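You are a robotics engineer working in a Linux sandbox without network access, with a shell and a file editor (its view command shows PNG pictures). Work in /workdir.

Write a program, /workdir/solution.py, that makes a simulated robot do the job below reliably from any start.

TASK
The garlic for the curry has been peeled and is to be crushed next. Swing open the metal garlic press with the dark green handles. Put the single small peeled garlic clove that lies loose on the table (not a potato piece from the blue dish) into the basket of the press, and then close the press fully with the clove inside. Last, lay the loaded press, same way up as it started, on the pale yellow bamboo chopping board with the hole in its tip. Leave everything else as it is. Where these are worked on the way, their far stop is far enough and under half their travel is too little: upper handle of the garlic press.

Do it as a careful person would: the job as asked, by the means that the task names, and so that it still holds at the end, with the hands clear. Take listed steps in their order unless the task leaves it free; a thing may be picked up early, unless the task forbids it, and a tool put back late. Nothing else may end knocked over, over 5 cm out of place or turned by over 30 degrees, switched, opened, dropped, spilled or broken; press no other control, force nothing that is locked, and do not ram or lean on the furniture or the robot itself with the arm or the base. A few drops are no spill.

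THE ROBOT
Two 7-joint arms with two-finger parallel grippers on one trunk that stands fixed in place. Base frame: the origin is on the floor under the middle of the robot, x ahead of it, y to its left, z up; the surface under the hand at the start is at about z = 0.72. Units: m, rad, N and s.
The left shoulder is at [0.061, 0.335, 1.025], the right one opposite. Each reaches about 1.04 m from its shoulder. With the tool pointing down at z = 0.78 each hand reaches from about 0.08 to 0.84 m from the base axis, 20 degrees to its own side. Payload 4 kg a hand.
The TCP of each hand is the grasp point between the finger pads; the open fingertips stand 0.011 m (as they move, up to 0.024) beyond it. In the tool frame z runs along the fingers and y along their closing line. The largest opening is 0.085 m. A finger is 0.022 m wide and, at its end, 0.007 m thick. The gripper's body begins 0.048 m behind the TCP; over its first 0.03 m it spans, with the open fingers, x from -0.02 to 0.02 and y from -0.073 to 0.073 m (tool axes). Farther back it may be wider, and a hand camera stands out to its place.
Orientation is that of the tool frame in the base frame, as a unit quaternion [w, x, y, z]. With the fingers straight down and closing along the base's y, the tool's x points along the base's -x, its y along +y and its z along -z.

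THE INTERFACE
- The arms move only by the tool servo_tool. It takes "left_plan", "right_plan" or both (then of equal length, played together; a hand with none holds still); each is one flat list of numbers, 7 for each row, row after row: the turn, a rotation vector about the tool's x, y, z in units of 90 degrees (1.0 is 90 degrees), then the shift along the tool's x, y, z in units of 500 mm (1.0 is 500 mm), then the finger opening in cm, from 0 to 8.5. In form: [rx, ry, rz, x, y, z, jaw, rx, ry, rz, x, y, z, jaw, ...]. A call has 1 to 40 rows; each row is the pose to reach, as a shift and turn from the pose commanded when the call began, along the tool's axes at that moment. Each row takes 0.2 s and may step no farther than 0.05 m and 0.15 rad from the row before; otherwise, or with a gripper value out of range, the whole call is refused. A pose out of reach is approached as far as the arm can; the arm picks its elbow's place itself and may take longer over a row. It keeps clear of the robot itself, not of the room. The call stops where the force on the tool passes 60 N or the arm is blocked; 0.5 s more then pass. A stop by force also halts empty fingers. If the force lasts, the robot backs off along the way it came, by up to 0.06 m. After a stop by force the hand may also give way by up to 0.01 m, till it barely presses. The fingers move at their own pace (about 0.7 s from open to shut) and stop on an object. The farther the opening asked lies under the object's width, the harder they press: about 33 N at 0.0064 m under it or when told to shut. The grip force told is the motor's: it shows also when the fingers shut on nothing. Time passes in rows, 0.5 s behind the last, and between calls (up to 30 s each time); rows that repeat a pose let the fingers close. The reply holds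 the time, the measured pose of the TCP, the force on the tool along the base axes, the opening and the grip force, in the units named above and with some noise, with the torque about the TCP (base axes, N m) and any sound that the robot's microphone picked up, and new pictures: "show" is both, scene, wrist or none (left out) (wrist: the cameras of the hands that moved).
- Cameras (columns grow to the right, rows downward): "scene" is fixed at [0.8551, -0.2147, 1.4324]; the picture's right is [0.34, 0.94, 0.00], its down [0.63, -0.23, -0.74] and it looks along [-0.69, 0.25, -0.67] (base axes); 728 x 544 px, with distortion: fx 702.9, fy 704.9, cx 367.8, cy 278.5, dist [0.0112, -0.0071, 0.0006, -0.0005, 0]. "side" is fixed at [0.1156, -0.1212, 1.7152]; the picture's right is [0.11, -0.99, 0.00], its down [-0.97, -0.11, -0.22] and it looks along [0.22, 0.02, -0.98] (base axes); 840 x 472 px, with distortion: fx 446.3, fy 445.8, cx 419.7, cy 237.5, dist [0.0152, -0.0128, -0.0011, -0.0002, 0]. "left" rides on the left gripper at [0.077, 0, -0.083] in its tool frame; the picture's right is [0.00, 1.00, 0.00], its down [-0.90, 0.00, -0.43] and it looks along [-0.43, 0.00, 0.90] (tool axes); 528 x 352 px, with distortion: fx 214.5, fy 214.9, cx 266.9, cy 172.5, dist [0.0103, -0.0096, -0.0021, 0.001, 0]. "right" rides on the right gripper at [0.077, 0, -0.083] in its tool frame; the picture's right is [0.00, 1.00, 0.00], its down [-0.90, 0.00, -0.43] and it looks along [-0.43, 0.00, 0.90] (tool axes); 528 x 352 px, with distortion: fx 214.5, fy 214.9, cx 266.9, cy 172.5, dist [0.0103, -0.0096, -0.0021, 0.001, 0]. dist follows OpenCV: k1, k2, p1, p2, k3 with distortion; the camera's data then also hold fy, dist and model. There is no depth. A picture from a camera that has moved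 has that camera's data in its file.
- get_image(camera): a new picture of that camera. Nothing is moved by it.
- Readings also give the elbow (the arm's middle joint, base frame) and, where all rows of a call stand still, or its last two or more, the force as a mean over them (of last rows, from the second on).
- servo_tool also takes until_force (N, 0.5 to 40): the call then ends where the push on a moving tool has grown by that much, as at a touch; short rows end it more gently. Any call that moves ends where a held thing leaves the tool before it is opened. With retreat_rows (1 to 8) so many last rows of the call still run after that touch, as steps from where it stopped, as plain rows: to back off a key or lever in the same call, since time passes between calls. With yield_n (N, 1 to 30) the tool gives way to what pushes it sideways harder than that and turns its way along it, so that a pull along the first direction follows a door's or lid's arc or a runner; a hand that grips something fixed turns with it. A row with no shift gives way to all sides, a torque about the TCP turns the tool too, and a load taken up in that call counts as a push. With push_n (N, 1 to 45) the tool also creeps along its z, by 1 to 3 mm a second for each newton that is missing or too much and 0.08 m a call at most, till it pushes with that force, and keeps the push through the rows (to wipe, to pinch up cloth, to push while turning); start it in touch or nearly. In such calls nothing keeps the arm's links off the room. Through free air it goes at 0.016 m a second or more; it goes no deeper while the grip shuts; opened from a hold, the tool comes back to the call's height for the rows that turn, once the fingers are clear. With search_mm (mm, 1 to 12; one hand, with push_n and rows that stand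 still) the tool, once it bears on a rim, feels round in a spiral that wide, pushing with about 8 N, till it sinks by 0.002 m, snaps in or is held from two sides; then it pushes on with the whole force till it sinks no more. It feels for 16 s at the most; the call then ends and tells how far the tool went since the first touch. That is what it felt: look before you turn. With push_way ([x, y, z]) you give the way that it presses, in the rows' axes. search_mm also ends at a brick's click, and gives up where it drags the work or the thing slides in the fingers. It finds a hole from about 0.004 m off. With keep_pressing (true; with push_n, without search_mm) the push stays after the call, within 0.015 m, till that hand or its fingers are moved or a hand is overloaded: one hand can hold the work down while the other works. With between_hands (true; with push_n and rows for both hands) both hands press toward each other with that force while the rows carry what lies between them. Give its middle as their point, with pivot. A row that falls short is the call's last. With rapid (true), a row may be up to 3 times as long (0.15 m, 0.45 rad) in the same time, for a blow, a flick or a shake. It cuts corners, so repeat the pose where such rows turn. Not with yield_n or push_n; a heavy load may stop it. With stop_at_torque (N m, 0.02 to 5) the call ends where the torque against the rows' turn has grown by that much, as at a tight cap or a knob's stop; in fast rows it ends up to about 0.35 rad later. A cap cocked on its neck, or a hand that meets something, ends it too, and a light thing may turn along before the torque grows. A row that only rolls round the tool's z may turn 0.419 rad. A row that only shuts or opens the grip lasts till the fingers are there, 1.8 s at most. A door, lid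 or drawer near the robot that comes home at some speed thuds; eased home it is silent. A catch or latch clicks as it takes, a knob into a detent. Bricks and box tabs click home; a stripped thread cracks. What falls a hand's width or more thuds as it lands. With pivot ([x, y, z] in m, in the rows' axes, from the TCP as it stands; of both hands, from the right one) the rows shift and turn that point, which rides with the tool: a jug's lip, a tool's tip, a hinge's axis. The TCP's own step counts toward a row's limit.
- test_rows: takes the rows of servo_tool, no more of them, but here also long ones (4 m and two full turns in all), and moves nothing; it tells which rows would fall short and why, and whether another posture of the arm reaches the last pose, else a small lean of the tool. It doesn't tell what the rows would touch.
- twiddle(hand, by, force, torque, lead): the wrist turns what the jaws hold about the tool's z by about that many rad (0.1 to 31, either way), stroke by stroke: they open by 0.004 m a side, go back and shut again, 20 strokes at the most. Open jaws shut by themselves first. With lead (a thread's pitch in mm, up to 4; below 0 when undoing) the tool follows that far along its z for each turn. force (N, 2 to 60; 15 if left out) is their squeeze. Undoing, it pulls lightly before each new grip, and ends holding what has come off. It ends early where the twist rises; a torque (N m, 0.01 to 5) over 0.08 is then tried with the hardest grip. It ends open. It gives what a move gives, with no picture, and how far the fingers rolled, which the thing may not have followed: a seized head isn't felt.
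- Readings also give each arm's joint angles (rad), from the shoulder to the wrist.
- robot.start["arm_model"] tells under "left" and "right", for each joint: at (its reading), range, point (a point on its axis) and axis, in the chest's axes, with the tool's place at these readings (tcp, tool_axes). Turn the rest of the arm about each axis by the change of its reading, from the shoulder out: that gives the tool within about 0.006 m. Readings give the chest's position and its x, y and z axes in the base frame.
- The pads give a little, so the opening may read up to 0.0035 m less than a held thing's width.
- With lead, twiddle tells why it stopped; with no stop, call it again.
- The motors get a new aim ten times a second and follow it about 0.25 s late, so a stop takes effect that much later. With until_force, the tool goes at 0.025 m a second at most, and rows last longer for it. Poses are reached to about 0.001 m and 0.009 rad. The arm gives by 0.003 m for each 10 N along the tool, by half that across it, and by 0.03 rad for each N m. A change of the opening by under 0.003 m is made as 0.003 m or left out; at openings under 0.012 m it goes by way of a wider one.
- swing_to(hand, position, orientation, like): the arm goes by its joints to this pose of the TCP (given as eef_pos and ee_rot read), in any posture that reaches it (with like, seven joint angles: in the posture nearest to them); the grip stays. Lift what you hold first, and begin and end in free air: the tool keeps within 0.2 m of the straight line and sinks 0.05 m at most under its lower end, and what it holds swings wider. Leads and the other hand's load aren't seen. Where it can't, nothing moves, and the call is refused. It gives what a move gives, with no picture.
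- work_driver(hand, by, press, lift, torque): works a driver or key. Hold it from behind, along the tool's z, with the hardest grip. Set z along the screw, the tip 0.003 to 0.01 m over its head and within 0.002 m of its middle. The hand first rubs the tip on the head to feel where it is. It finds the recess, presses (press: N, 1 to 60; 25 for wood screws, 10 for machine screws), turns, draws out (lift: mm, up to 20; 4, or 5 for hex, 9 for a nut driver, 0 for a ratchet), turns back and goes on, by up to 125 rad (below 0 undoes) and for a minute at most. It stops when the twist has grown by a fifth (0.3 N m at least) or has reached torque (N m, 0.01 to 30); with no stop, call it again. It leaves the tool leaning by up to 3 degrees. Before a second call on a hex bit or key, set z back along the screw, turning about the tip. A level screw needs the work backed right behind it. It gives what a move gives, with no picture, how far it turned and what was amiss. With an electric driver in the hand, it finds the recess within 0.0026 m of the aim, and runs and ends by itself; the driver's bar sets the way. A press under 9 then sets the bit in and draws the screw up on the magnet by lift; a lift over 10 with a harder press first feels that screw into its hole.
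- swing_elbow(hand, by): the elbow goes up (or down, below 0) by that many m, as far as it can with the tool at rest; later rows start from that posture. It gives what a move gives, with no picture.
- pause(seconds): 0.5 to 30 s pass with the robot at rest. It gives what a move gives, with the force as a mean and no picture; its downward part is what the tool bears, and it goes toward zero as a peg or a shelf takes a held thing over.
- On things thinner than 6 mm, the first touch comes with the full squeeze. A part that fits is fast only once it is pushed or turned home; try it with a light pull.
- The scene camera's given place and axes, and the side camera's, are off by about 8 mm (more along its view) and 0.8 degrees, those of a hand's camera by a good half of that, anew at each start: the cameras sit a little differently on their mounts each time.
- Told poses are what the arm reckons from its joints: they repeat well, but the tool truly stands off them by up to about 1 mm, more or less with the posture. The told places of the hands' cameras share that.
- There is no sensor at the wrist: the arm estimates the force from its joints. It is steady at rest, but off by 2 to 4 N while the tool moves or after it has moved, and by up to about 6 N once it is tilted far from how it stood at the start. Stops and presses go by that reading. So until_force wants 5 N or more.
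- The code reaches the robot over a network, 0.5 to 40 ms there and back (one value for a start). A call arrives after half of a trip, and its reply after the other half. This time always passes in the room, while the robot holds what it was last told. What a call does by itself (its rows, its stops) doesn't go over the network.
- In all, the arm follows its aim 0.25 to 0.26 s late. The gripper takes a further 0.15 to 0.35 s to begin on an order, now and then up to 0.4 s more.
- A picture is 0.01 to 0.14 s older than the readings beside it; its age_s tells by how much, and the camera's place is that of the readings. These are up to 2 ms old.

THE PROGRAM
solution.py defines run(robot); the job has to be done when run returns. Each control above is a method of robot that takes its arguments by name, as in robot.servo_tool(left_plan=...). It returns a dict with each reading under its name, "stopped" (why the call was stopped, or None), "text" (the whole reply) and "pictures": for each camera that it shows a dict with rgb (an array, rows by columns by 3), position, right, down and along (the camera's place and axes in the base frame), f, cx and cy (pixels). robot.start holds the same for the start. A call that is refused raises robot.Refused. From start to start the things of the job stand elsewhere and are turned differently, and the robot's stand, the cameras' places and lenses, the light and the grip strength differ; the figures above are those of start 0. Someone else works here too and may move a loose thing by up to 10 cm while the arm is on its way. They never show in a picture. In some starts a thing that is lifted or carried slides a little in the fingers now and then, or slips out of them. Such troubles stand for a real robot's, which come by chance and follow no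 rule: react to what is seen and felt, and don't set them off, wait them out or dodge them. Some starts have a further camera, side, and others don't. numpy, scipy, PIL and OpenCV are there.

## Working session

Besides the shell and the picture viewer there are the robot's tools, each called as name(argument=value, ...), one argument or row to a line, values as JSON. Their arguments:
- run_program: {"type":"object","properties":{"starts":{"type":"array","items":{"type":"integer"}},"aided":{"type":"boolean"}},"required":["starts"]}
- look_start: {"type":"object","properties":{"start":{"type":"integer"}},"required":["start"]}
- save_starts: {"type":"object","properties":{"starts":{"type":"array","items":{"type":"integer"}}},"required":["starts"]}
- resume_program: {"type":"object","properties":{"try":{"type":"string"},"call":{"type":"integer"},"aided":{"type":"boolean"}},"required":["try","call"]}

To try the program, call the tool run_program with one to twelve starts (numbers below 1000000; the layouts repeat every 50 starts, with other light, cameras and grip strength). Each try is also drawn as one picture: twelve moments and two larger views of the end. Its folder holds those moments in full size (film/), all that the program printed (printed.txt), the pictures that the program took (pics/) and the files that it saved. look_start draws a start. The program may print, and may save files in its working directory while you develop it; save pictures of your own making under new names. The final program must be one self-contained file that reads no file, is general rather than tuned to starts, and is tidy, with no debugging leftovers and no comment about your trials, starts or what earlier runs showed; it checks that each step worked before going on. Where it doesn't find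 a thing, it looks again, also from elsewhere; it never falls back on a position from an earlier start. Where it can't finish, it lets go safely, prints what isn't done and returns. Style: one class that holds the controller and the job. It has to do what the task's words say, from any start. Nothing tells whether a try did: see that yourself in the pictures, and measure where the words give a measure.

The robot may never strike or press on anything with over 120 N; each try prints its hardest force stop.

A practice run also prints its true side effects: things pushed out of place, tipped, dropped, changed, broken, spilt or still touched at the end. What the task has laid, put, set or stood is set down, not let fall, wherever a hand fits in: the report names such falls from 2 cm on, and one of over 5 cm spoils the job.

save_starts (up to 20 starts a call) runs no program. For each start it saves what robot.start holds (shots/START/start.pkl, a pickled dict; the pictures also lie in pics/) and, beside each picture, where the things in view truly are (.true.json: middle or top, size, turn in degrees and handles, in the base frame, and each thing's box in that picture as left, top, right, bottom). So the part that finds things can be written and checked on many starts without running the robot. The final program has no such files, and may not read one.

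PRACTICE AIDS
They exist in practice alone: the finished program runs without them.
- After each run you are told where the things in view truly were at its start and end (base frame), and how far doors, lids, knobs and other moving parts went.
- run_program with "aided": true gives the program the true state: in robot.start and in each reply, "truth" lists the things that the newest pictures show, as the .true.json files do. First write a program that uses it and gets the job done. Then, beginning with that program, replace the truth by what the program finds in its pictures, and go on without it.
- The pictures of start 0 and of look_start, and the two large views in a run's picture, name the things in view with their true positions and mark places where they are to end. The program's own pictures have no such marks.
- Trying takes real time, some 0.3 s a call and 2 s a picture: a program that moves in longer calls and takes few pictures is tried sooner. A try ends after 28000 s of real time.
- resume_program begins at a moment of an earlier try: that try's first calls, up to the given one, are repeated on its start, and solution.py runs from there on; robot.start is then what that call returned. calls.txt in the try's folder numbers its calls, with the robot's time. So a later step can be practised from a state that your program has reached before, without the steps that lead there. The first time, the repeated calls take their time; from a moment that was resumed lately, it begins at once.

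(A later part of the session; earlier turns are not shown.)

```bash
cd /workdir; cat src/c.py
```

```text
    # ------------------------------------------------------------------ the camera

    def look(self, vantage=None):
        if vantage is not None:
            self.go_to(vantage)
        return self.make_view({**self.reply, **self.robot.get_image(camera="left")})

    def make_view(self, reply):
        """The left picture with its camera, the colour measures in use and what the hand leaves free."""
        picture = reply["pictures"]["left"]
        tool = np.stack([picture["right"], picture["down"], picture["along"]], 1) @ MOUNT_AXES.T
        smooth = cv2.GaussianBlur(picture["rgb"].astype(np.float32), (0, 0), 0.7)
        red, green, blue = cv2.split(smooth)
        redness = (red - green) / (red + green + 20)
        greenness = (2 * green - red - blue) / (red + green + blue + 30)
        view = SimpleNamespace(
            picture=picture, tool=tool, tcp=np.array(reply["left_eef_pos"]),
            jaw=reply["left_gripper_width"], red=red, green=green, redness=redness,
            glow=1.7 * red - 0.7 * blue, yellow=np.minimum(red, green) - blue,
            sleeve=np.clip(greenness / 0.04, 0, 1) * np.clip((0.02 - redness) / 0.03, 0, 1))
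        view.free = self.beside_gripper(view)
        return view

    @staticmethod
    def project_tool(view, points, mount):
        """Pixels of points in the tool frame; mount is the camera's offset (m) and twist (rad)."""
        axes = MOUNT_AXES @ Rotation.from_rotvec(mount[3:6]).as_matrix()
        seen = (points - MOUNT - MOUNT_AXES @ mount[:3]) @ axes
        depth = np.maximum(seen[..., 2], 0.005)
        x, y = seen[..., 0] / depth, seen[..., 1] / depth
        picture = view.picture
        k1, k2, p1, p2, k3 = picture.get("dist", np.zeros(5))
        r2 = np.minimum(x * x + y * y, 3.0)
        gain = 1 + r2 * (k1 + r2 * (k2 + r2 * k3))
        near = r2 < 3.0
        column = x * gain + near * (2 * p1 * x * y + p2 * (r2 + 2 * x * x))
        row = y * gain + near * (2 * p2 * x * y + p1 * (r2 + 2 * y * y))
        return np.stack([picture["f"] * column + picture["cx"],
                         picture.get("fy", picture["f"]) * row + picture["cy"]], -1)

    def project(self, view, points, mount=None):
        return self.project_tool(view, (points - view.tcp) @ view.tool, self.mount if mount is None else mount)

    def beside_gripper(self, view):
        inner, tip = view.jaw / 2, finger_reach(view.jaw)
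        finger = [(0.012, inner + y, tip + z) for y in (-0.001, 0.009) for z in (0.001, -0.04)]
        links = [(0.014, inner - 0.001, tip - 0.034), (0.014, inner + 0.03, tip - 0.036),
                 (0.02, inner - 0.002, tip - 0.04), (0.02, 0.003, -0.055), (0.014, 0.075, -0.065)]
        clove = [(0.017, y, tip + z) for y in (0, inner) for z in (0.003, -0.012)]
        free = np.ones(view.red.shape, np.uint8)
        for part, side in product(map(np.array, [finger, links] + [clove] * (view.jaw < 0.018)), (1, -1)):
            corners = np.vstack([part * [1, side, 1], part * [-1, side, 1]])
            cover(free, self.project_tool(view, corners, self.mount), 0)
        return cv2.erode(free, np.ones((5, 5), np.uint8), borderValue=0).astype(np.float32)

    def shade(self, view, parts):
        """The pixels that convex parts cover, with a small margin."""
        mask = np.zeros(view.red.shape, np.uint8)
        for pixels in self.project(view, parts):
            cover(mask, pixels, 1)
        return cv2.dilate(mask, disc(7)) > 0

    def from_above(self, view, images, height, corner=MAP_CORNER, size=MAP_SIZE, cell=CELL):
        """Pictures laid onto a level plane, indexed [x, y], and last the cells that they really show."""
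        x, y = (corner[k] + cell * np.arange(round(size[k] / cell)) for k in (0, 1))
        pixels = self.project(view, columns(x[:, None], y, TABLE + height)).astype(np.float32)
        *laid, free = (cv2.remap(image, pixels, None, cv2.INTER_LINEAR) for image in (*images, view.free))
        return *laid, free > 0.99

    # ------------------------------------------------------------------ fitting outlines

    @staticmethod
    def silhouette(view, pixels):
        """Points on the visible outline of convex parts: (corner, next corner, share, outward normal).

        The end of a sleeve counts as outline against the bar that comes out of it.
        """
        size = pixels.shape[1]
        hulls = [size * index + cv2.convexHull(part.astype(np.float32), returnPoints=False)[:, 0]
                 for index, part in enumerate(pixels)]
        first, second = np.concatenate(hulls), np.concatenate([np.roll(hull, -1) for hull in hulls])
        pixels = pixels.reshape(-1, 2)
        sides = pixels[second] - pixels[first]
        lengths = np.hypot(*sides.T) + 1e-9
        outward = sides[:, ::-1] * [1, -1] / lengths[:, None]
        counts = np.minimum(lengths // 3, 80).astype(int)
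        edge = np.repeat(np.arange(len(first)), counts)
        share = np.concatenate([(np.arange(count) + 0.5) / max(count, 1) for count in counts])[:, None]
        points = pixels[first[edge]] + sides[edge] * share
        keep = sample(view.free, points) > 0.99
        owner = first // size
        outside = (((points + 2 * outward[edge])[:, None] - pixels[first]) * outward).sum(2)
        for part in range(len(hulls)):
            sleeve_end = (owner[edge] < 2) & (part == owner[edge] + 2)
            keep &= (outside[:, owner == part] >= 0).any(1) | sleeve_end
        return first[edge][keep], second[edge][keep], share[keep], outward[edge][keep]

    @staticmethod
    def outline_points(pixels, outline):
        first, second, share, _ = outline
        pixels = pixels.reshape(-1, 2)
        return pixels[first] * (1 - share) + pixels[second] * share

    @staticmethod
    def edges_near(image, points, normals, reach):
        """Offsets along the normals to the sharpest dark-to-bright step, and its strength."""
        steps = np.arange(-reach, reach + 0.01, 0.5)
        line = points[:, None] + normals[:, None] * steps[:, None]
        half = 0.75 * normals[:, None]
        rise = sample(image, line + half) - sample(image, line - half)
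        best, top = rise.argmax(1), rise.max(1)
        weight = np.clip(rise - 0.6 * top[:, None], 0, None) * (abs(steps - steps[best, None]) < 2)
        offsets = (weight * steps).sum(1) / (weight.sum(1) + 1e-9)
        return offsets, top * (best > 0) * (best < len(steps) - 1)

    def snap(self, models, guess, spread, reaches):
        """Move parameters until the outlines of models lie on the edges in their pictures.

        A model is a picture, a function from the parameters to the pixels of its corners, and one
        from these pixels to its outline. spread is how far each parameter may be from the guess.
        """
        values, stiffness = np.array(guess, float), 1 / np.square(spread)
        for reach in reaches:
            slopes, gaps, weights = [], [], []
            for image, corners, outline_of in models:
                outline = outline_of(corners(values))
                points, *nudged = (self.outline_points(corners(values + nudge), outline)
                                   for nudge in 1e-5 * np.eye(len(values) + 1, len(values), -1))
                offsets, strength = self.edges_near(image, points, outline[3], reach)
                slopes.append(((np.array(nudged) - points) * outline[3]).sum(2).T / 1e-5)
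                gaps.append(offsets)
                weights.append(np.clip(strength / 40, 0, 1) ** 2)
            slopes, gaps, weights = np.vstack(slopes), np.concatenate(gaps), np.concatenate(weights)
            change = np.zeros(len(values))
            for _ in range(6):
                trust = weights / (1 + np.square((gaps - slopes @ change) / (0.25 * reach)))
                change = np.linalg.solve(slopes.T @ (slopes * trust[:, None]) + np.diag(stiffness),
                                         slopes.T @ (trust * gaps) + stiffness * (guess - values))
            values += change
        return values

    def edge_match(self, model, values):
        """Share of a model's outline that its picture bears out; a short outline counts less."""
        image, corners, outline_of = model
        outline = outline_of(corners(values))
        offsets, strength = self.edges_near(image, self.outline_points(corners(values), outline), outline[3], 3)
        return (np.clip(strength / 30, 0, 1) * (abs(offsets) < 1.8)).sum() / (len(offsets) + 25)

    def finger_model(self, view):
        """Edges of the wide open fingers; the parameters are the camera's mount."""
        inner, outer, tip = 0.0423, 0.0502, finger_reach(0.085)
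        ends = np.array([(0.0105, outer - 0.001, tip), (0.0105, inner + 0.002, tip),
                         (0.007, inner, tip + 0.0005), (-0.007, inner, tip + 0.0005),
                         (-0.0092, inner, tip - 0.006), (-0.0092, inner, tip - 0.032),
                         (0.0105, outer, tip - 0.008), (0.0105, outer, tip - 0.001)])
        ends = np.vstack([ends, (ends * [1, -1, 1])[::-1]])
        first = np.repeat(np.arange(0, len(ends), 2), 10)
        share = np.tile(np.linspace(0, 1, 10), len(ends) // 2)[:, None]
        pixels = self.project_tool(view, ends, np.zeros(6))
        sides = pixels[first + 1] - pixels[first]
        outline = first, first + 1, share, sides[:, ::-1] * [-1, 1] / np.hypot(*sides.T)[:, None]
        return view.glow, partial(self.project_tool, view, ends), lambda pixels: outline

    def calibrate_by_fingers(self, views):
        """Find where the camera really sits on the hand."""
        models = [self.finger_model(view) for view in views]
        _, corners, outline_of = models[0]
        outline = outline_of(None)
        shifts = np.mgrid[-10:11, -10:11, -18:19:2, :1, :1, :1].reshape(6, -1).T * 0.001
        points = np.array([self.outline_points(corners(shift), outline) for shift in shifts])
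        contrast = sum(np.clip(sample(view.glow, points + 2 * outline[3])
                               - sample(view.glow, points - 2 * outline[3]), -20, 60).mean(1) for view in views)
        self.mount = self.snap(models, shifts[contrast.argmax()], [0.003] * 3 + [0.002] * 3, (3, 2, 2))
        for view in views:
            view.free = self.beside_gripper(view)

    def calibrate_by_board(self, views):
        """Find how the camera is twisted: the board has to lie at one place in all the views."""
        def corners(view, values):
            return self.project(view, self.board_parts(values[6:]), values)

        models = [self.finger_model(view) for view in views]
        models += [(-view.green, partial(corners, view), partial(self.silhouette, view)) for view in views]
        spread = [0.003] * 3 + [0.005] * 3 + [0.01, 0.01, 0.1]
        values = self.snap(models, np.r_[self.mount, self.board], spread, (4, 3, 2, 2))
        self.mount, self.board = values[:6], values[6:]

    # ------------------------------------------------------------------ seeing the press

    def floor_under(self, press):
        middle = along(press, PRESS_LENGTH / 2)
        on_board = self.board is not None and np.linalg.norm(middle - self.board[:2]) < BOARD_RADII.min()
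        return BOARD_HEIGHT * on_board

    @staticmethod
    def press_parts(press, floor):
        """The corners of the press's parts in the base frame, sixteen for each part."""
        lower, upper = Rotation.from_euler("ZY", [[press[2], 0], [press[2], -press[3]]]).as_matrix()
        parts = []
        for swings, start, end, half, bottom, top, cut in PARTS:
            section = [(half, bottom + cut), (half, top - cut), (half - cut, top), (half - cut, bottom)]
            corners = [(u, side * v, z - HINGE_HEIGHT) for u in (start, end) for side in (1, -1) for v, z in section]
            parts.append(np.array(corners) @ (upper if swings else lower).T)
        return np.array(parts) + at_height(press, floor + HINGE_HEIGHT)

    def press_colours(self, view, press, floor):
        """How well green sleeves, a grey bar and the basket's walls show where they should."""
        tops = self.press_parts(press, floor)[:, 2::4].reshape(-1, 2, 2, 3).mean(2)
        share = np.linspace(0.06, 0.94, 12)[:, None]
        pixels = self.project(view, tops[:, :1] * (1 - share) + tops[:, 1:] * share)
        shown, green = sample(view.free, pixels) > 0.99, sample(view.sleeve, pixels)
        grey = np.clip((0.3 - sample(view.redness, pixels)) / 0.15, 0, 1) * (1 - 0.7 * green)
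        sleeves, bars = ([0], [2]) if press[3] < np.pi / 3 else ([0, 1], [3])
        across = np.linspace(-0.019, 0.019, 20)[:, None] * way(press[2] + np.pi / 2)
        pixels = self.project(view, at_height(along(press, [[0.015], [0.028], [0.04]]) + across, floor + RIM_HEIGHT))
        walls = np.clip(abs(np.diff(sample(view.green, pixels))).sum(1) / 100, 0, 1)
        walls_shown = (sample(view.free, pixels) > 0.99).all(1)
        return min((green * shown)[sleeves].sum() / (shown[sleeves].sum() + 0.5),
                   ((grey * shown)[bars].sum() + 0.6) / (shown[bars].sum() + 1),
                   ((walls * walls_shown).sum() + 0.45) / (walls_shown.sum() + 0.5))

    def fit_press(self, view, guess, swings=False):
        """The pose near a guess and how well it fits. Seen from below, the press shows no colours."""
        floor = self.floor_under(guess)
        model = (view.glow, lambda press: self.project(view, self.press_parts(press, floor)),
                 partial(self.silhouette, view))
        press = self.snap([model], guess, [0.02, 0.02, 0.2, 0.2 if swings else 1e-4], (8, 5, 3, 2))
        press[3] = np.clip(press[3], 0, WIDE_OPEN) if swings else guess[3]
        colours = self.press_colours(view, press, floor) if view.tool[2, 2] < -0.5 else 0.8
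        return self.edge_match(model, press) * colours, press

    def press_guesses(self, view):
        """Poses that would explain the green patches in a view."""
        for opening, height, slant in ((0, 0.032, 1), (AJAR, 0.08, np.cos(AJAR)), (WIDE_OPEN, 0.008, 1)):
            sleeve, shown = self.from_above(view, [view.sleeve], height)
            patches = sorted(blobs(ndimage.binary_opening((sleeve > 0.5) & shown), 40), key=np.sum)
            for middle, axis, length, _ in (extent(patch, MAP_CORNER, CELL) for patch in patches[-2:]):
                hidden = abs(SLEEVE_LENGTH - length) / 2
                for heading, slide in product((axis, axis + np.pi), (hidden, -hidden) if hidden > 0.005 else (0,)):
                    to_hinge = slant * (PRESS_LENGTH - SLEEVE_LENGTH / 2) + slide
                    yield np.r_[middle - to_hinge * way(heading), heading, opening]

    def see_press(self, views):
        """The pose that fits best and leaves the least green unexplained."""
        known = [] if self.press is None else [np.r_[self.press[:3], opening] for opening in
                                               (0, 0.7 * AJAR, 1.4 * AJAR, WIDE_OPEN)]
        fits = [(0, None)]
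        for view in views:
            green = ndimage.binary_opening(view.sleeve * view.free > 0.5, disc(5))
            for guess in (*known, *self.press_guesses(view)):
                swings = 0 < guess[3] < WIDE_OPEN
                match, press = self.fit_press(view, guess, swings)
                if match > PRESS_MATCH:
                    sleeves = self.shade(view, self.press_parts(press, self.floor_under(press))[:2])
                    press[3] *= press[3] > SHUT
                    fits.append((match + 0.3 * np.sum(green & sleeves) / (green.sum() + 1) - 0.04 * swings, press))
        return max(fits, key=lambda fit: fit[0])[1]

    def follow_press(self, view):
        """The press near its last known pose and as far open; None if the view doesn't show it."""
        slid = [np.r_[guess[:3], self.press[3]] for guess in self.press_guesses(view)
                if abs(wrap(guess[2] - self.press[2])) < 0.8 and abs(guess[3] - self.press[3]) < AJAR / 2]
        fits = [(PRESS_MATCH, None)]
        for guess in (self.press, *slid):
            match, press = self.fit_press(view, guess)
            fits.append((match + 0.08 * (not has_moved(self.press, press, PRESS_LENGTH)), press))
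        return max(fits, key=lambda fit: fit[0])[1]

    def press_sag(self, view, flip):
        """How far the carried press has slid down in the fingers."""
        here = self.where()
        heading, lift = here[3] - flip, here[2] - self.resting_height
        model = (view.glow, lambda values: self.project(view, self.press_parts(np.r_[values[:3], 0], values[3])),
                 partial(self.silhouette, view))
        guesses = [np.r_[here[:2] - CARRY_GRIP * way(heading), heading, lift - sag] for sag in (0, 0.012, 0.025)]
        fits = [self.snap([model], guess, [0.001, 0.001, 0.03, 0.02], (6, 4, 3, 2)) for guess in guesses]
        return lift - max(fits, key=partial(self.edge_match, model))[3]

    def basket_is_filled(self, view):
        """Whether a smooth pale lump hides the sieve in the middle of the basket."""
        across = np.linspace(-0.005, 0.005, 7)[:, None, None] * way(self.press[2] + np.pi / 2)
        places = along(self.press, BASKET + np.linspace(-0.009, 0.009, 11)) + across
        pixels = self.project(view, at_height(places, self.floor_under(self.press) + 0.012))
        return np.percentile(sample(view.yellow, pixels), 70) > 10

    # ------------------------------------------------------------------ seeing the board and the clove

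    @staticmethod
    def board_parts(board):
        angles = board[2] + np.linspace(0, 2 * np.pi, len(BOARD_RADII), endpoint=False)
        rim = board[:2] + BOARD_RADII[:, None] * way(angles)
        return np.vstack([at_height(rim, BOARD_HEIGHT), at_height(rim, 0.4 * BOARD_HEIGHT)])[None]

    def board_guesses(self, view):
        """Poses where a pale patch has the board's shape."""
        red, green, yellow, shown = self.from_above(view, [view.red, view.green, view.yellow], BOARD_HEIGHT)
        pale = np.clip((green - 0.5 * red) / 50, 0, 1) * (0.6 + 0.4 * np.clip(yellow / 25, 0, 1))
        evidence = ((pale - 0.5) * shown).astype(np.float32)
        x, y = np.mgrid[-42:43, -42:43] * CELL
        headings = np.linspace(0, 2 * np.pi, len(BOARD_RADII), endpoint=False)
        scores = []
        for heading in headings:
            beyond = np.hypot(x, y) - np.interp(np.arctan2(y, x) - heading, headings, BOARD_RADII, period=2 * np.pi)
            hole = np.hypot(x - BOARD_HOLE * np.cos(heading), y - BOARD_HOLE * np.sin(heading)) < 0.005
            shape = (beyond < 0.015) * np.where(beyond < 0, 0.3 + 0.7 * (beyond > -0.015), -1) - 6 * hole
            scores.append(cv2.filter2D(evidence, -1, shape, borderType=cv2.BORDER_CONSTANT))
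        best = np.max(scores, 0)
        peaks = np.argwhere(best == ndimage.maximum_filter(best, 25))
        for i, j in sorted(peaks, key=lambda peak: best[tuple(peak)])[-2:]:
            yield np.r_[MAP_CORNER + CELL * np.array([i, j]), headings[np.argmax([s[i, j] for s in scores])]]

    def fit_board(self, view, guess):
        model = -view.green, lambda board: self.project(view, self.board_parts(board)), partial(self.silhouette, view)
        board = self.snap([model], guess, [0.02, 0.02, 0.1], (10, 6, 4, 3))
        return self.edge_match(model, board), board

    def shows_hole(self, view, board):
        around = np.vstack([[0, 0], 0.012 * way(np.arange(6) * np.pi / 3)])
        pixels = self.project(view, at_height(along(board, BOARD_HOLE) + around, BOARD_HEIGHT))
        green = sample(view.green, pixels)
        return sample(view.free, pixels).min() > 0.99 and green[0] < 0.85 * np.median(green[1:])

    def see_board(self, views):
        """Away from its last known place, the board has to show its hole to be believed."""
        known = [] if self.board is None else [self.board]
        fits = [(BOARD_MATCH, None)]
        for view in views:
            for guess in (*known, *self.board_guesses(view)):
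                match, board = self.fit_board(view, guess)
                if known and not has_moved(self.board, board, 0.05) or self.shows_hole(view, board):
                    fits.append((match, board))
        return max(fits, key=lambda fit: fit[0])[1]

    def cloves_in(self, view):
        """Sharp pale lumps of a clove's size with bare table round them, each with how sure that is."""
        cell = CELL / 2
        press = self.shade(view, self.press_parts(self.press, self.floor_under(self.press))).astype(np.float32)
        redness, green, press, shown = self.from_above(view, [view.redness, view.green, press], 0.0055, cell=cell)
        shown &= press < 0.5
        table = cv2.morphologyEx(redness * shown, cv2.MORPH_CLOSE, disc(19))
        for blob in blobs((redness < 0.55 * table) & (table > 0.1) & shown, 50):
            middle, heading, length, width = extent(blob, MAP_CORNER, cell)
            if not (0.016 < length < 0.038 and 0.008 < width < 0.024):
                continue
            distance = cv2.distanceTransform((~blob).astype(np.uint8), cv2.DIST_L2, 3)
            ring = (distance > 2) & (distance < 5) & shown
            around, inside = np.median(redness[ring]) if ring.any() else 0, np.median(redness[blob])
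            if inside > 0.3 * around or np.median(green[blob]) < np.median(green[ring]):
                continue
            bare = np.mean(redness[ring] > 0.5 * around)
            whole = shown[(distance > 0) & (distance < 2)].mean()
            size = np.exp(-np.square((length - 0.027) / 0.009) - np.square((width - 0.015) / 0.007))
            loose = middle[0] > self.table_edge - 0.005 and self.room[0][self.cells(middle)] > -0.01
            yield size * bare ** 4 * whole ** 4 * (1 if loose else 0.3), np.r_[middle, heading]

    def see_clove(self, views):
        """A lump counts where the clove was last seen, or where two views agree on it."""
        lumps = [lump for view in views for lump in self.cloves_in(view) if lump[0] > CLOVE_MATCH]
        known = [] if self.clove is None else [(0.5, self.clove)]
        votes = [(0, 0, None)]
        for own, clove in lumps:
            agreeing = [sure for sure, other in lumps + known if np.linalg.norm(other[:2] - clove[:2]) < 0.008]
            if len(agreeing) > 1:
                votes.append((sum(agreeing), own, clove))
        return max(votes, key=lambda vote: vote[:2])[2]

    def search(self, see, name, views, last_seen=None):
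        """What see finds in the views; failing that, it looks from nearby and then from all round."""
        nearby = [] if last_seen is None else [
            viewpoint(last_seen[:2] + offset, yaw) for offset, yaw in (([0, 0], 2.2), ([0, 0.04], 0.7), ([0.04, -0.04], 3.6))]
        found = see(views)
        for vantage in (*nearby, *SEARCH):
            if found is None:
                views.append(self.look(vantage))
                found = see(views)
        if found is None:
            raise RuntimeError(f"{name} is nowhere to be seen")
        return found
```

```bash
cd /workdir; cat dev/wrap.py; cat dev/u.py; cat dev/p.py; cat dev/rep.py; cat dev/calls.py; cat /tmp/b.py; ls runs
```

```text
import pickle as _pickle, time as _time, traceback as _tb


class _Recorder:
    def __init__(self, robot):
        self._r = robot; self.start = robot.start; self.Refused = robot.Refused; self.log = [dict(robot.start, call="start")]; self.where = ""

    def __getattr__(self, name):
        def call(**kw):
            reply = getattr(self._r, name)(**kw)
            self.log.append({**{k: v for k, v in self.log[-1].items() if k.startswith("left_")}, **reply, "call": name, "kw": kw, "where": self.where})
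            return reply
        return call


def run(robot):
    rec = _Recorder(robot); job = GarlicPressJob(rec); out = open("trace.txt", "w")
    def fmt(x):
        if isinstance(x, np.ndarray) and x.ndim == 1 and len(x) < 6: return str(np.round(x, 4).tolist())
        return str(x) if isinstance(x, (bool, np.bool_, float, int, str, type(None))) else "."
    def trace(name):
        f = getattr(job, name)
        def g(*a, **k):
            if name in STEPS: rec.where = name; print(len(rec.log) - 1, job.reply.get("t"), "==", name, file=out)
            r = f(*a, **k)
            if name not in STEPS:
                print(len(rec.log) - 1, job.reply.get("t"), "  ", name, "->", fmt(r), "w", job.reply["left_gripper_width"], "F", job.reply["left_ft_force"], "hand", fmt(job.where()), job.reply.get("stopped") or "", file=out, flush=True)
            return r
        setattr(job, name, g)
    own = job.basket_is_filled
    def by_truth(view):
        mine = own(view)
        if "truth" not in rec.log[-1]: return mine
        c = [t["centre"] for t in rec.log[-1]["truth"] if t["name"] == "peeled garlic clove" and "centre" in t]
        true = bool(c) and np.linalg.norm(np.array(c[0][:2]) - along(job.press, BASKET)) < 0.015
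        rec.log[-1]["basket"] = (job.press.copy(), bool(mine), bool(true))
        if true != mine: print("BASKET own", mine, "true", true)
        return true
    job.basket_is_filled = by_truth
    STEPS = "survey take_stock open_press load_clove close_press lay_on_board let_go".split()
    for n in STEPS + "see_press follow_press press_sag see_clove see_board work_place grasp carry set_down swing_handle basket_is_filled".split(): trace(n)
    try:
        job.work()
    except Exception:
        print(_tb.format_exc()[-900:])
    print("calls", len(rec.log), "t", job.reply.get("t"), "cpu", round(_time.process_time()))
    _pickle.dump(dict(log=rec.log, mount=job.mount, room=job.room, margin=job.table_edge), open("log.pkl", "wb"))
import sys,pickle,time,glob,json
exec(open('src/main.py').read())
np.set_printoptions(precision=1,suppress=True,linewidth=200)
class Fake:
    def __init__(s,start): s.start=start
def T(s): 
    d={}
    for t in s.get('truth',[]): d.setdefault(t['name'],{}).update(t)
    return d
def tp(s):
    t=T(s)
    if 'upper handle of the garlic press' not in t or 'garlic press' not in t: return None
    H=t['upper handle of the garlic press']; u=np.array(H['handles'][0])-H['pivot']
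    yaw=np.arctan2(u[1],u[0]) if H['now']<40 else np.arctan2(-u[1],-u[0]) if H['now']>120 else np.radians(t['garlic press']['yaw'])
    return np.array([*H['pivot'][:2],yaw,np.radians(H['now'])])
def tc(s):
    c=T(s).get('peeled garlic clove'); return None if not c else np.r_[c['centre'][:2],np.radians(c['yaw'])]
def tb(s):
    c=T(s).get('bamboo chopping board'); return None if not c or 'top' not in c else np.r_[np.array(c['top'][:2])-[.009,.002],np.radians(116)]
def err(p,t,per=2*np.pi):
    if p is None or t is None: return None
    d=p[:2]-t[:2]; return np.array([1e3*d@way(t[2]),1e3*d@way(t[2]+np.pi/2),np.degrees(wrap(p[2]-t[2],per)),*np.degrees(p[3:]-t[3:])])
def shot(n):
    s=pickle.load(open(f'shots/{n}/start.pkl','rb')); s['truth']=[]
    for f in glob.glob(f'shots/{n}/pics/*.true.json'): s['truth']+=json.load(open(f))['things']
    return s
def load(run):
    L=pickle.load(open(f'{run}/log.pkl','rb')); mount=None
    if isinstance(L,dict): L,mount=L['log'],L['mount']
    L=[s for s in L if 'left' in s.get('pictures',{})]
    j=GarlicPressJob(Fake(L[0]))
    if mount is not None: j.mount=mount
    else:
        c=[j.make_view(s) for s in L if s['left_gripper_width']>.084][:4] or [j.make_view(shot(0))]
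        j.calibrate_by_fingers(c)
    return j,L,[j.make_view(s) for s in L]
import re
def sub(f,a,b):
    s=open(f).read(); assert s.count(a)==1,(f,a,s.count(a)); open(f,'w').write(s.replace(a,b))
def between(f,a,b,new):
    s=open(f).read(); i=s.index(a); k=s.index(b,i) if b else len(s); open(f,'w').write(s[:i]+new+s[k:])
# rep.py run : trace with errors against the truth
exec(open('dev/u.py').read())
import re
run=sys.argv[1]; D=pickle.load(open(run+'/log.pkl','rb')); L=D['log']; print('mount',D['mount']*1e3)
for line in open(run+'/trace.txt'):
    w=line.split(); n=int(w[0]); s=L[n]
    m=re.match(r'\d+ \S+ +(\w+) -> (\[.*?\]|\S+) w (\S+) F (\[.*?\]) hand (\[.*?\]) ?(.*)',line)
    if not m: print(line.strip()); continue
    name,val,wd,F,hand,stop=m.groups(); v=np.array(json.loads(val)) if val[0]=='[' else None
    k=n
    while k>0 and not L[k].get('truth'): k-=1
    s=L[k]
    if name=='press_sag': print(' ',n,name,round(1e3*float(val),1),[T(s).get('garlic press',{}).get(k) for k in ('centre','tilt')],'h',(np.array(json.loads(hand))*[1e3,1e3,1e3,57.3,57.3]).round())
    elif name in('see_press','follow_press'): print(' ',n,name,None if v is None else (v*[1e3,1e3,57.3,57.3]).round(),err(v,tp(s)))
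    elif name=='see_clove': print(' ',n,name,None if v is None else (v*[1e3,1e3,57.3]).round(),err(v,tc(s),np.pi))
    elif name=='see_board': print(' ',n,name,None if v is None else (v*[1e3,1e3,57.3]).round(),err(v,tb(s)))
    elif name=='work_place': print(' ',n,name,None if v is None else (v*[1e3,1e3,57.3,57.3]).round())
    else: print(' ',n,name,val,'w',wd,'F',F,'h',(np.array(json.loads(hand))*[1e3,1e3,1e3,57.3,57.3]).round(),stop[:50])
# calls.py run a b : calls with hand pose, force, stop, joints
exec(open('dev/u.py').read())
run=sys.argv[1]; L=pickle.load(open(run+'/log.pkl','rb'))['log']; j=GarlicPressJob(Fake(L[0]))
for n in range(int(sys.argv[2]),min(int(sys.argv[3])+1,len(L))):
    s=L[n]; j.reply=s; kw=s.get('kw',{})
    if s['call']=='test_rows': print(n,'test_rows',s['text'][:int(sys.argv[4]) if len(sys.argv)>4 else 200]); continue
    print(n,s['call'][:5],s.get('t'),'rows',len(kw.get('left_plan',[]))//7,kw.get('until_force',''),(j.where()*[1e3,1e3,1e3,57.3,57.3]).round(1),'w',s['left_gripper_width'],'F',s['left_ft_force'],'q',np.round(s['left_joint angles'],2).tolist() if len(sys.argv)>4 else '',(s.get('stopped') or '')[:90], ('P',(tp(s)*[1e3,1e3,57.3,57.3]).round()) if tp(s) is not None and s['call']=='get_image' else '')

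def run(robot):
    j=GarlicPressJob(robot); j.jaw=0.012; j.press=np.array([.403,.1155,np.radians(255),0])
    def show(tag):
        r=robot.get_image(camera="left"); t={}
        for x in r['truth']: t.setdefault(x['name'],{}).update(x)
        q=j.reply; print(tag,q['t'],q['left_ft_force'],q['left_gripper_width'],'hand',round(np.degrees(HANDLE_LEAN-j.where()[4]),1),round(j.where()[2],4),'handle',t.get('upper handle of the garlic press',{}).get('now'),t.get('garlic press',{}).get('tilt'),t.get('garlic press',{}).get('centre'),t.get('peeled garlic clove',{}).get('centre'),q['stopped'],[l for l in q['text'].split('\n') if 'sound' in l or 'hear' in l])
    show('start')
    for a in (6,4,2,0,0,0):
        j.move(j.handle_hold(j.press,np.radians(a))) if False else None
        j.reply=robot.servo_tool(left_plan=j.rows(np.array([j.handle_hold(j.press,np.radians(a))]*3))); show(a)
003_start0
004_start0
005_start0
006_start0
007_start0
008_start0
009_start6
010_start0
011_start0
012_start0
013_start0
014_start0
015_start0
016_start0
017_start0
018_start0
019_start0
020_start11
020_start15
020_start2
020_start23
020_start36
020_start8
021_start0
021_start2
022_start0
023_start0
024_start0
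024_start2
024_start8
025_start0
026_start0
027_start10
027_start17
027_start8
028_start0
028_start2
029_start2
```

```bash
cd /workdir; cat runs/029_start2/printed.txt; for r in 013 014 015 016 017 018 019; do echo == $r; ls runs/${r}_start0; head -c 1800 runs/${r}_start0/printed.txt; done
```

```text
start 167.6 [-0.4, 2.9, 14.0] 0.0228 hand 7.2 0.0706 handle 11.8 0 [0.382, 0.033, 0.738] [0.396, 0.084, 0.73] None []
6 168.8 [-1.8, 3.5, 20.9] 0.0228 hand 5.9 0.0629 handle 10.9 0 [0.382, 0.032, 0.738] [0.396, 0.083, 0.729] None []
4 169.9 [0.1, -0.4, 15.3] 0.0224 hand 4.5 0.0506 handle 11.2 0 [0.381, 0.032, 0.738] [0.396, 0.082, 0.73] None []
2 171.1 [-0.9, -1.5, 17.8] 0.0224 hand 2.5 0.0485 handle 10.8 0 [0.381, 0.032, 0.738] [0.397, 0.082, 0.729] None []
0 172.3 [-1.4, -1.4, 21.9] 0.0224 hand -0.2 0.0452 handle 10.0 0 [0.381, 0.032, 0.738] [0.396, 0.082, 0.729] None []
0 173.4 [-1.8, -0.8, 21.9] 0.0224 hand 0.1 0.0437 handle 9.7 0 [0.381, 0.032, 0.738] [0.396, 0.082, 0.729] None []
0 174.6 [-0.9, -3.3, 22.9] 0.0224 hand 0.1 0.0428 handle 9.5 0 [0.381, 0.032, 0.738] [0.396, 0.082, 0.729] None []
== 013
calls.txt
film
film.png
log.pkl
printed.txt
solution.py
begin 165.8 ang 9.8 tilt 0 clove u,v,z [42. -1. 10.] 6 [0.723, 0.737] F [-3.2, 0.4, 27.6] 
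rel 168.5 ang 13.5 tilt 0 clove u,v,z [40.  1. 11.] 6 [0.724, 0.738] F [-1.4, -0.4, 0.4] ["left hand out of reach, approached as far as the arm can: row 1 (row 1: the arm can't take that pose from this posture; short by 0.0 m and 0.052 rad)"]
wait 169.5 ang -0.0 tilt 0 clove u,v,z [ -69215.  -40464. -100715.] 6 [-100.002, -99.988] F [-1.5, -0.4, 0.3] 
wait 170.5 ang -0.0 tilt 0 clove u,v,z [ -69215.  -40464. -100715.] 6 [-100.002, -99.988] F [-1.4, -0.3, 0.2] 
wait 171.5 ang -0.0 tilt 0 clove u,v,z [ -69215.  -40464. -100715.] 6 [-100.002, -99.988] F [-1.4, -0.4, 0.2] 
wait 172.5 ang -0.0 tilt 0 clove u,v,z [ -69215.  -40464. -100715.] 6 [-100.002, -99.988] F [-1.5, -0.4, 0.2] 
wait 173.5 ang -0.0 tilt 0 clove u,v,z [ -69215.  -40464. -100715.] 6 [-100.002, -99.988] F [-1.5, -0.4, 0.3] 
wait 174.5 ang -0.0 tilt 0 clove u,v,z [ -69215.  -40464. -100715.] 6 [-100.002, -99.988] F [-1.5, -0.4, 0.2] 
wait 175.5 ang -0.0 tilt 0 clove u,v,z [ -69215.  -40464. -100715.] 6 [-100.002, -99.988] F [-1.5, -0.3, 0.3] 
wait 176.5 ang -0.0 tilt 0 clove u,v,z [ -69215.  -40464. -100715.] 6 [-100.002, -99.988] F [-1.5, -0.4, 0.3] 
back 177.4 ang -0.0 tilt 0 clove u,v,z [ -69215.  -40464. -100715.] 6 [-100.002, -99.988] F [0.3, -1.2, 1.2] 
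wait 180.9 ang -0.0 tilt 0 clove u,v,z [ -69215.  -40464. -100715.] 6 [-100.002, -99.988] F [0.3, -1.3, 1.0] 
wait 184.4 ang -0.0 tilt 0 clove u,v,z [ -69215.  -40464. -100715.] 6 [-100.002, -99.988] F [0.3, -1.2, 1.1] 
wait 187.9 ang -0.0 tilt 0 clove u,v,z [ -69215.  -40464. -100715.] 6 [-100.002, -99.988] F [0.2, -1.3, 1.0] 
== 014
calls.txt
film
film.png
log.pkl
printed.txt
solution.py
begin 108.3 ang 17.2 tilt 0 clove u,v,z [35.  0. 11.] 5 [0.725, 0.738] F [0.4, 2.4, 0.7] 
rel 109.4 ang 17.5 tilt 0 clove u,v,z [35.  1. 12.] 5 [0.725, 0.738] F [0.4, 0.1, -0.5] 
wait 110.4 ang -0.0 tilt 0 clove u,v,z [ -69902.  -39246. -100714.] 5 [-100.001, -99.988] F [0.4, 0.2, -0.5] 
wait 111.4 ang -0.0 tilt 0 clove u,v,z [ -69902.  -39246. -100714.] 5 [-100.001, -99.988] F [0.4, 0.1, -0.6] 
wait 112.4 ang -0.0 tilt 0 clove u,v,z [ -69902.  -39246. -100714.] 5 [-100.001, -99.988] F [0.4, 0.3, -0.5] 
back 113.3 ang -0.0 tilt 0 clove u,v,z [ -69902.  -39246. -100714.] 5 [-100.001, -99.988] F [-2.9, -0.8, -0.1] 
wait 119.8 ang -0.0 tilt 0 clove u,v,z [ -69902.  -39246. -100714.] 5 [-100.001, -99.988] F [-2.5, -0.6, -0.3] 
== 015
calls.txt
film
film.png
log.pkl
printed.txt
solution.py
begin 124.7 ang 13.4 tilt 0 clove u,v,z [ 212. -339. -720.] None None F [0.6, 1.2, 7.7] 
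rel 126.8 ang 14.8 tilt 0 clove u,v,z [ 211. -339. -720.] None None F [0.1, 0.7, -1.8] 
wait 127.8 ang -0.0 tilt 0 clove u,v,z [ 211. -339. -720.] None None F [0.2, 0.7, -1.8] 
wait 128.8 ang -0.0 tilt 0 clove u,v,z [ 211. -339. -720.] None None F [0.3, 0.8, -1.7] 
wait 129.8 ang -0.0 tilt 0 clove u,v,z [ 211. -339. -720.] None None F [0.3, 0.7, -1.8] 
back 130.9 ang -0.0 tilt 0 clove u,v,z [ 211. -339. -720.] None None F [-0.5, -0.2, 1.2] 
wait 137.4 ang -0.0 tilt 0 clove u,v,z [ 211. -339. -720.] None None F [-0.9, 0.1, 1.2] 
== 016
calls.txt
film
film.png
log.pkl
printed.txt
solution.py
begin 91.9 ang 29.7 tilt 0 clove u,v,z [28.  3. 12.] 61 [0.723, 0.742] F [-1.1, 2.0, 6.9] 
rel 94.0 ang 31.7 tilt 0 clove u,v,z [28.  3. 13.] 62 [0.724, 0.742] F [-0.5, 1.9, 0.5] 
wait 95.0 ang 31.7 tilt 0 clove u,v,z [28.  3. 13.] 62 [0.724, 0.742] F [-0.5, 1.8, 0.3] 
wait 96.0 ang 31.7 tilt 0 clove u,v,z [28.  3. 13.] 62 [0.724, 0.742] F [-0.6, 1.8, 0.4] 
wait 97.0 ang 31.7 tilt 0 clove u,v,z [28.  3. 13.] 62 [0.724, 0.742] F [-0.6, 1.8, 0.5] 
back 97.9 ang 31.7 tilt 0 clove u,v,z [28.  3. 13.] 62 [0.724, 0.742] F [-3.2, 2.2, -0.3] 
wait 104.4 ang 31.7 tilt 0 clove u,v,z [28.  3. 13.] 62 [0.724, 0.742] F [-3.2, 2.1, -0.4] 
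== 017
calls.txt
film
film.png
log.pkl
printed.txt
solution.py
begin 100.1 ang 20.4 tilt 0 clove u,v,z [ 214. -338. -720.] None None F [2.2, -2.7, 2.5] 
rel 101.2 ang 18.0 tilt 0 clove u,v,z [ 214. -338. -720.] None None F [2.1, -0.4, -0.1] 
wait 102.2 ang -0.0 tilt 0 clove u,v,z [ 214. -338. -720.] None None F [2.1, -0.4, 0.0] 
wait 103.2 ang -0.0 tilt 0 clove u,v,z [ 214. -338. -720.] None None F [2.1, -0.4, -0.2] 
wait 104.2 ang -0.0 tilt 0 clove u,v,z [ 214. -338. -720.] None None F [2.1, -0.4, 0.0] 
back 105.1 ang -0.0 tilt 0 clove u,v,z [ 214. -338. -720.] None None F [0.1, 0.2, -0.1] 
wait 111.6 ang -0.0 tilt 0 clove u,v,z [ 214. -338. -720.] None None F [0.1, 0.1, -0.8] 
== 018
calls.txt
film
film.png
log.pkl
pics
printed.txt
solution.py
== 019
calls.txt
film
film.png
pics
printed.txt
solution.py
[1.15, 0.487, 0.436, 1.768, -0.248, 0.941, -1.833] [0.1469, 0.15, 1.3951]
{'stopped': None, 'text': 'left hand would fall short: row 2, 3, 4, 16 (row 2: the arm would meet the other arm; short by 0.025 m and 0.279 rad; no clear posture reaches the last pose from here; it does with the tool turned by [-0.105, -0.122, -0.209] rad about the base axes)', 'left hand would fall short': 'row 2, 3, 4, 16 (row 2: the arm would meet the other arm; short by 0.025 m and 0.279 rad; no clear posture reaches the last pose from here; it does with the tool turned by [-0.105, -0.122, -0.209] rad about the base axes)', 'pictures': {}}
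0.27 -0.06 ['230:.: row 2, 3, 4, 16 (row 2:.; short by 0.025 m and 0.279 rad;', '240:.: row 2, 3, 4, 16 (row 2:.; short by 0.028 m and 0.332 rad;', '250:.: row 2, 3, 4, 16 (row 2:.; short by 0.02 m and 0.227 rad;.', '260:.: row 2 (row 2: joint 6.(1.); short by 0.005 m and 0.052 ra', '270:.: row 2, 3, 8, 9, 10, 11, 12, 16 (row 2: joint 6.(1.); shor', '280:.: row 2, 3, 8, 9, 10, 11, 12, 13, 16 (row 2: joint 6.(1.); ']
0.27 0.04 ['230:ok', '240:ok', '250:ok', '260:ok', '270:.: row 8 (row 8: joint 4.(1.); short by 0.029 m and 0.192 ra', '280:.: row 7, 8, 9, 10, 11, 12, 13 (row 7: joint 4.(1.); short b']
0.33 -0.07 ["230:.: row 2, 3, 4, 16 (row 2:.'s body; short by 0.022 m and 0.2", '240:.: row 2 (row 2:.; short by 0.009 m and 0.105 rad;.)', '250:ok', '260:.: row 2, 3 (row 2: joint 6.(1.); short by 0.011 m and 0.122', '270:.: row 2, 3, 16 (row 2: joint 6.(1.); short by 0.018 m and 0', '280:.: row 2, 3, 4, 8, 9, 10, 11, 12, 16 (row 2: joint 6.(1.); s']
0.33 0.04 ['230:ok', '240:ok', '250:ok', '260:ok', '270:ok', '280:.: row 8, 9, 10, 11, 12 (row 8: joint 4.(1.); short by 0.027']
0.4 -0.07 ['230:ok', '240:ok', '250:.: row 2 (row 2: joint 6.(1.); short by 0.006 m an
```

```bash
cd /workdir; python3 dev/rep.py runs/028_start2 | head -90
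```

```text
mount [ -0.   -4.2   5.  -12.6   4.3   1.6]
0 0.0 == survey
  13 see_board [526. 139. 117.] [-1.6 -7.6  0.6]
  13 see_press [315.  40. 264.   0.] [-3.8 -0.5  0.2  0. ]
  13 see_clove [ 326. -182.   70.] [-0.2  0.5  4.2]
13 22.9 == take_stock
  16 see_press [317.  37. 263.   0.] [-0.8  1.9 -1.   0. ]
16 28.3 == open_press
  16 work_place [400. 110. 255.   0.]
  19 follow_press [314.  37. 264.   0.] [-0.7 -1.1  0.2  0. ]
  21 follow_press [315.  37. 264.   0.] [-0.7  0.3 -0.2  0. ]
  24 follow_press [315.  36. 264.   0.] [-0.4  0.1 -0.2  0. ]
  25 grasp None w 0.0228 F [-0.4, 2.4, 1.2] h [304. -65.  27.  84.  -0.] 
  27 press_sag -0.8 [[0.307, -0.049, 0.778], 1] h [304. -64.  67.  79.   0.]
  29 press_sag -0.5 [[0.337, -0.017, 0.778], 0] h [333. -32.  68.  75.  -0.]
  31 press_sag -0.8 [[0.378, 0.026, 0.778], 0] h [374.  11.  67.  75.   0.]
  31 carry None w 0.0228 F [-1.5, -0.1, -1.6] h [374.  11.  67.  75.   0.] 
  33 set_down None w 0.0344 F [-0.6, 1.3, 0.5] h [374.  11.  28.  75.  -0.] 
34 51.5 == take_stock
  38 see_press [402. 110. 255.   0.] [-1.1  1.6 -0.5  0. ]
38 59.1 == open_press
  38 work_place None
  41 follow_press [400. 112. 255.   0.] [-2.7 -0.5  0.3  0. ]
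  44 follow_press [401. 112. 255.   0.] [-3.4  0.3  0.   0. ]
  45 grasp None w 0.0232 F [-1.5, -1.6, 0.2] h [362. -35.  43. 256.  50.] 
  46 swing_handle False w 0.0228 F [2.8, 1.1, -0.1] h [424. 203. 151. 255. -73.] 
48 82.4 == take_stock
  52 see_press [404. 116. 255. 125.] [-1.8  0.9 -0.4  0. ]
  55 follow_press [403. 113. 256. 125.] [ 0.7 -0.1 -0.1  0. ]
  55 basket_is_filled False w 0.0344 F [-0.7, 1.0, 0.1] h [392.  72. 109.  75.  -0.] 
55 97.3 == load_clove
  55 work_place None
  59 see_clove [ 326. -184.   68.] [-2.1  0.   1.6]
  61 see_clove [ 326. -184.   65.] [-2.8  0.2 -0.7]
  64 grasp None w 0.0148 F [-0.2, 1.1, 2.0] h [ 326. -184.   27.   65.   -0.] 
  70 carry None w 0.0148 F [-1.1, -0.2, -0.9] h [396.  86.  92.  76.   0.] 
  71 follow_press [402. 114. 256. 125.] [ 0.1 -1.   0.3  0. ]
72 119.7 == let_go
75 123.9 == take_stock
  78 see_press [404. 116. 255. 125.] [-1.8  0.7 -0.4  0. ]
  81 follow_press [403. 114. 256. 125.] [ 0.3  0.1 -0.1  0. ]
  81 basket_is_filled True w 0.0344 F [0.5, 0.7, 0.6] h [393.  73. 110.  75.  -0.] 
81 137.5 == close_press
  81 work_place None
  85 follow_press [403. 114. 255. 125.] [-0.1 -0.3 -0.4  0. ]
  88 follow_press [403. 116. 255. 125.] [-1.9 -0.2 -0.4  0. ]
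  89 grasp None w 0.0228 F [3.4, 2.2, 0.4] h [427. 208. 148. 255. -75.] 
  90 swing_handle False w 0.0228 F [-0.6, 0.9, -0.8] h [377.  12. 138. 255.  10.] 
  91 swing_handle False w 0.0228 F [-0.4, 2.9, 14.0] h [366. -27.  71. 255.  43.] 
94 171.3 == take_stock
  98 see_press [406. 119. 255.  14.] [-3.   1.3 -0.7 -0.2]
98 182.3 == close_press
  98 work_place None
  101 follow_press [405. 119. 255.  14.] [-3.3  0.4 -0.2 -0.2]
  104 follow_press [405. 119. 255.  14.] [-3.5 -0.1 -0.1 -0.2]
  105 grasp None w 0.0228 F [-2.8, -1.5, 0.3] h [368. -20.  79. 255.  36.] 
  106 swing_handle False w 0.0228 F [-2.6, -1.6, 0.4] h [368. -20.  79. 255.  36.] 
  107 swing_handle False w 0.0228 F [-1.0, 2.2, 14.1] h [368. -24.  72. 256.  42.] 
110 201.4 == take_stock
  114 see_press [406. 117. 255.  14.] [-2.9  2.  -0.7 -0.3]
114 212.3 == close_press
  114 work_place None
  117 follow_press [404. 118. 256.  14.] [-3.6  0.2 -0.2 -0.3]
  120 follow_press [404. 119. 256.  14.] [-3.7  0.1 -0.1 -0.3]
  121 grasp None w 0.0228 F [-0.4, -0.6, -0.1] h [368. -21.  79. 256.  36.] 
  122 swing_handle False w 0.0228 F [-1.0, -1.2, -0.1] h [369. -21.  79. 256.  36.] 
  123 swing_handle False w 0.0228 F [-1.2, 4.5, 14.0] h [368. -24.  71. 256.  42.] 
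126 231.5 == take_stock
  130 see_press [405. 117. 256.  14.] [-1.9  1.2 -0.3 -0.1]
130 242.4 == close_press
  130 work_place None
  133 follow_press [404. 118. 256.  14.] [-3.1 -0.1  0.1 -0.1]
  136 follow_press [404. 118. 256.  14.] [-3.4  0.1  0.1 -0.1]
  137 grasp None w 0.0228 F [-1.4, -1.0, -0.6] h [369. -21.  80. 256.  36.] 
  138 swing_handle False w 0.0228 F [-1.5, -0.9, -0.7] h [369. -21.  80. 256.  36.] 
  139 swing_handle False w 0.0228 F [-0.8, 4.9, 14.2] h [368. -25.  72. 256.  42.] 
142 261.7 == take_stock
  146 see_press [404. 115. 255.  14.] [-1.7  1.  -0.4 -0. ]
146 272.5 == close_press
  146 work_place None
  149 follow_press [404. 118. 256.  14.] [-4.2  0.3 -0.  -0. ]
  152 follow_press [404. 118. 256.  14.] [-4.2 -0.1  0.1 -0. ]
  153 grasp None w 0.0228 F [-1.3, -0.6, 0.2] h [369. -21.  80. 256.  36.] 
  154 swing_handle False w 0.0228 F [-1.1, -0.6, -1.0] h [369. -21.  80. 256.  35.] 
  155 swing_handle True w 0.0228 F [-1.1, 1.8, 3.2] h [369. -26.  74. 256.  42.] stopped in row 7 (left hand): the force on the too
158 292.0 == take_stock
  162 see_press [404. 113. 255.  14.] [-1.   0.3 -0.3  0.1]
162 302.9 == close_press
  162 work_place None
  165 follow_press [404. 116. 256.  14.] [-3.5 -0.9  0.1  0.1]
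```

```bash
cd /workdir; for r in 013 014 015 016 017; do echo == $r; head -3 runs/${r}_start0/calls.txt | cut -c1-250;  done; ls runs/008_start0 runs/010_start0 runs/011_start0 runs/012_start0; tail -25 runs/017_start0/solution.py
```

```text
== 013
1 2.5 s servo_tool
2 7.2 s servo_tool
3 9.8 s pause
== 014
1 2.5 s servo_tool
2 7.2 s servo_tool
3 9.8 s pause
== 015
1 2.5 s servo_tool
2 7.2 s servo_tool
3 9.8 s pause
== 016
1 2.5 s servo_tool
2 7.2 s servo_tool
3 9.8 s pause
== 017
1 2.5 s servo_tool
2 7.2 s servo_tool
3 9.8 s pause
runs/008_start0:
calls.txt
film
film.png
pics
printed.txt
solution.py

runs/010_start0:
calls.txt
film
film.png
log.pkl
pics
printed.txt
solution.py

runs/011_start0:
calls.txt
film
film.png
log.pkl
pics
printed.txt
solution.py

runs/012_start0:
calls.txt
film
film.png
log.pkl
pics
printed.txt
solution.py
    N=piv+a*r-n*0.004+v*0.011*s
    F=N+y*((E-N)@y)+t*eng+y*lift
    Y=y*flip; R=np.stack([np.cross(Y,t),Y,t],1)
    return F+y*w/2-t*tip_reach(w),R
def tipfork(piv,u,flip,th,eng,w=0.030,e=np.radians(45),lift=0.):
    v=np.cross(Z,u); a=u*np.cos(th)+Z*np.sin(th); n=-u*np.sin(th)+Z*np.cos(th)
    t=-u*np.cos(e)-Z*np.sin(e); y=-u*np.sin(e)+Z*np.cos(e)
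    F=piv+a*0.178-n*0.004+t*eng+y*lift
    Y=y*flip; R=np.stack([np.cross(Y,t),Y,t],1)
    return F+y*w/2-t*tip_reach(w),R
def rep(d,tag):
    T=d.truth(); P=T['garlic press']; H=T['upper handle of the garlic press']; C=T.get('peeled garlic clove',{})
    L=d.last; c=np.array(C.get('centre',[0,0,0]))-H['pivot']; a=np.radians(P['yaw'])
    print(tag,L['t'],'ang',H['now'],'tilt',P['tilt'],'clove u,v,z',np.round([1e3*(c[0]*np.cos(a)+c[1]*np.sin(a)),1e3*(-c[0]*np.sin(a)+c[1]*np.cos(a)),1e3*c[2]+30],0),C.get('tilt'),C.get('foot_top_z'),'F',L['left_ft_force'],[l for l in L['text'].split('\n') if not l.startswith(('left_','right_','chest','t:','left joints'))] or '')
def run(robot):
    d=Dev(robot); h='left'; d.verbose=False; d.jaw[h]=1.2
    piv,u,v,yaw,th=press_truth(d); p0,R0=d.pose(h)
    def hand(t,back=0):
        M=Rax(v,th-np.radians(t)); return piv+M@(p0-piv-R0[:,2]*back),M@R0
    rep(d,'begin')
    d.grip(h,4.2); rep(d,'rel')
    for i in range(3): d.last=robot.pause(seconds=.5); rep(d,'wait')
    d.go(h,p0-R0[:,2]*.05); rep(d,'back')
    for i in range(1): d.last=robot.pause(seconds=6); rep(d,'wait')
    d.save()
```

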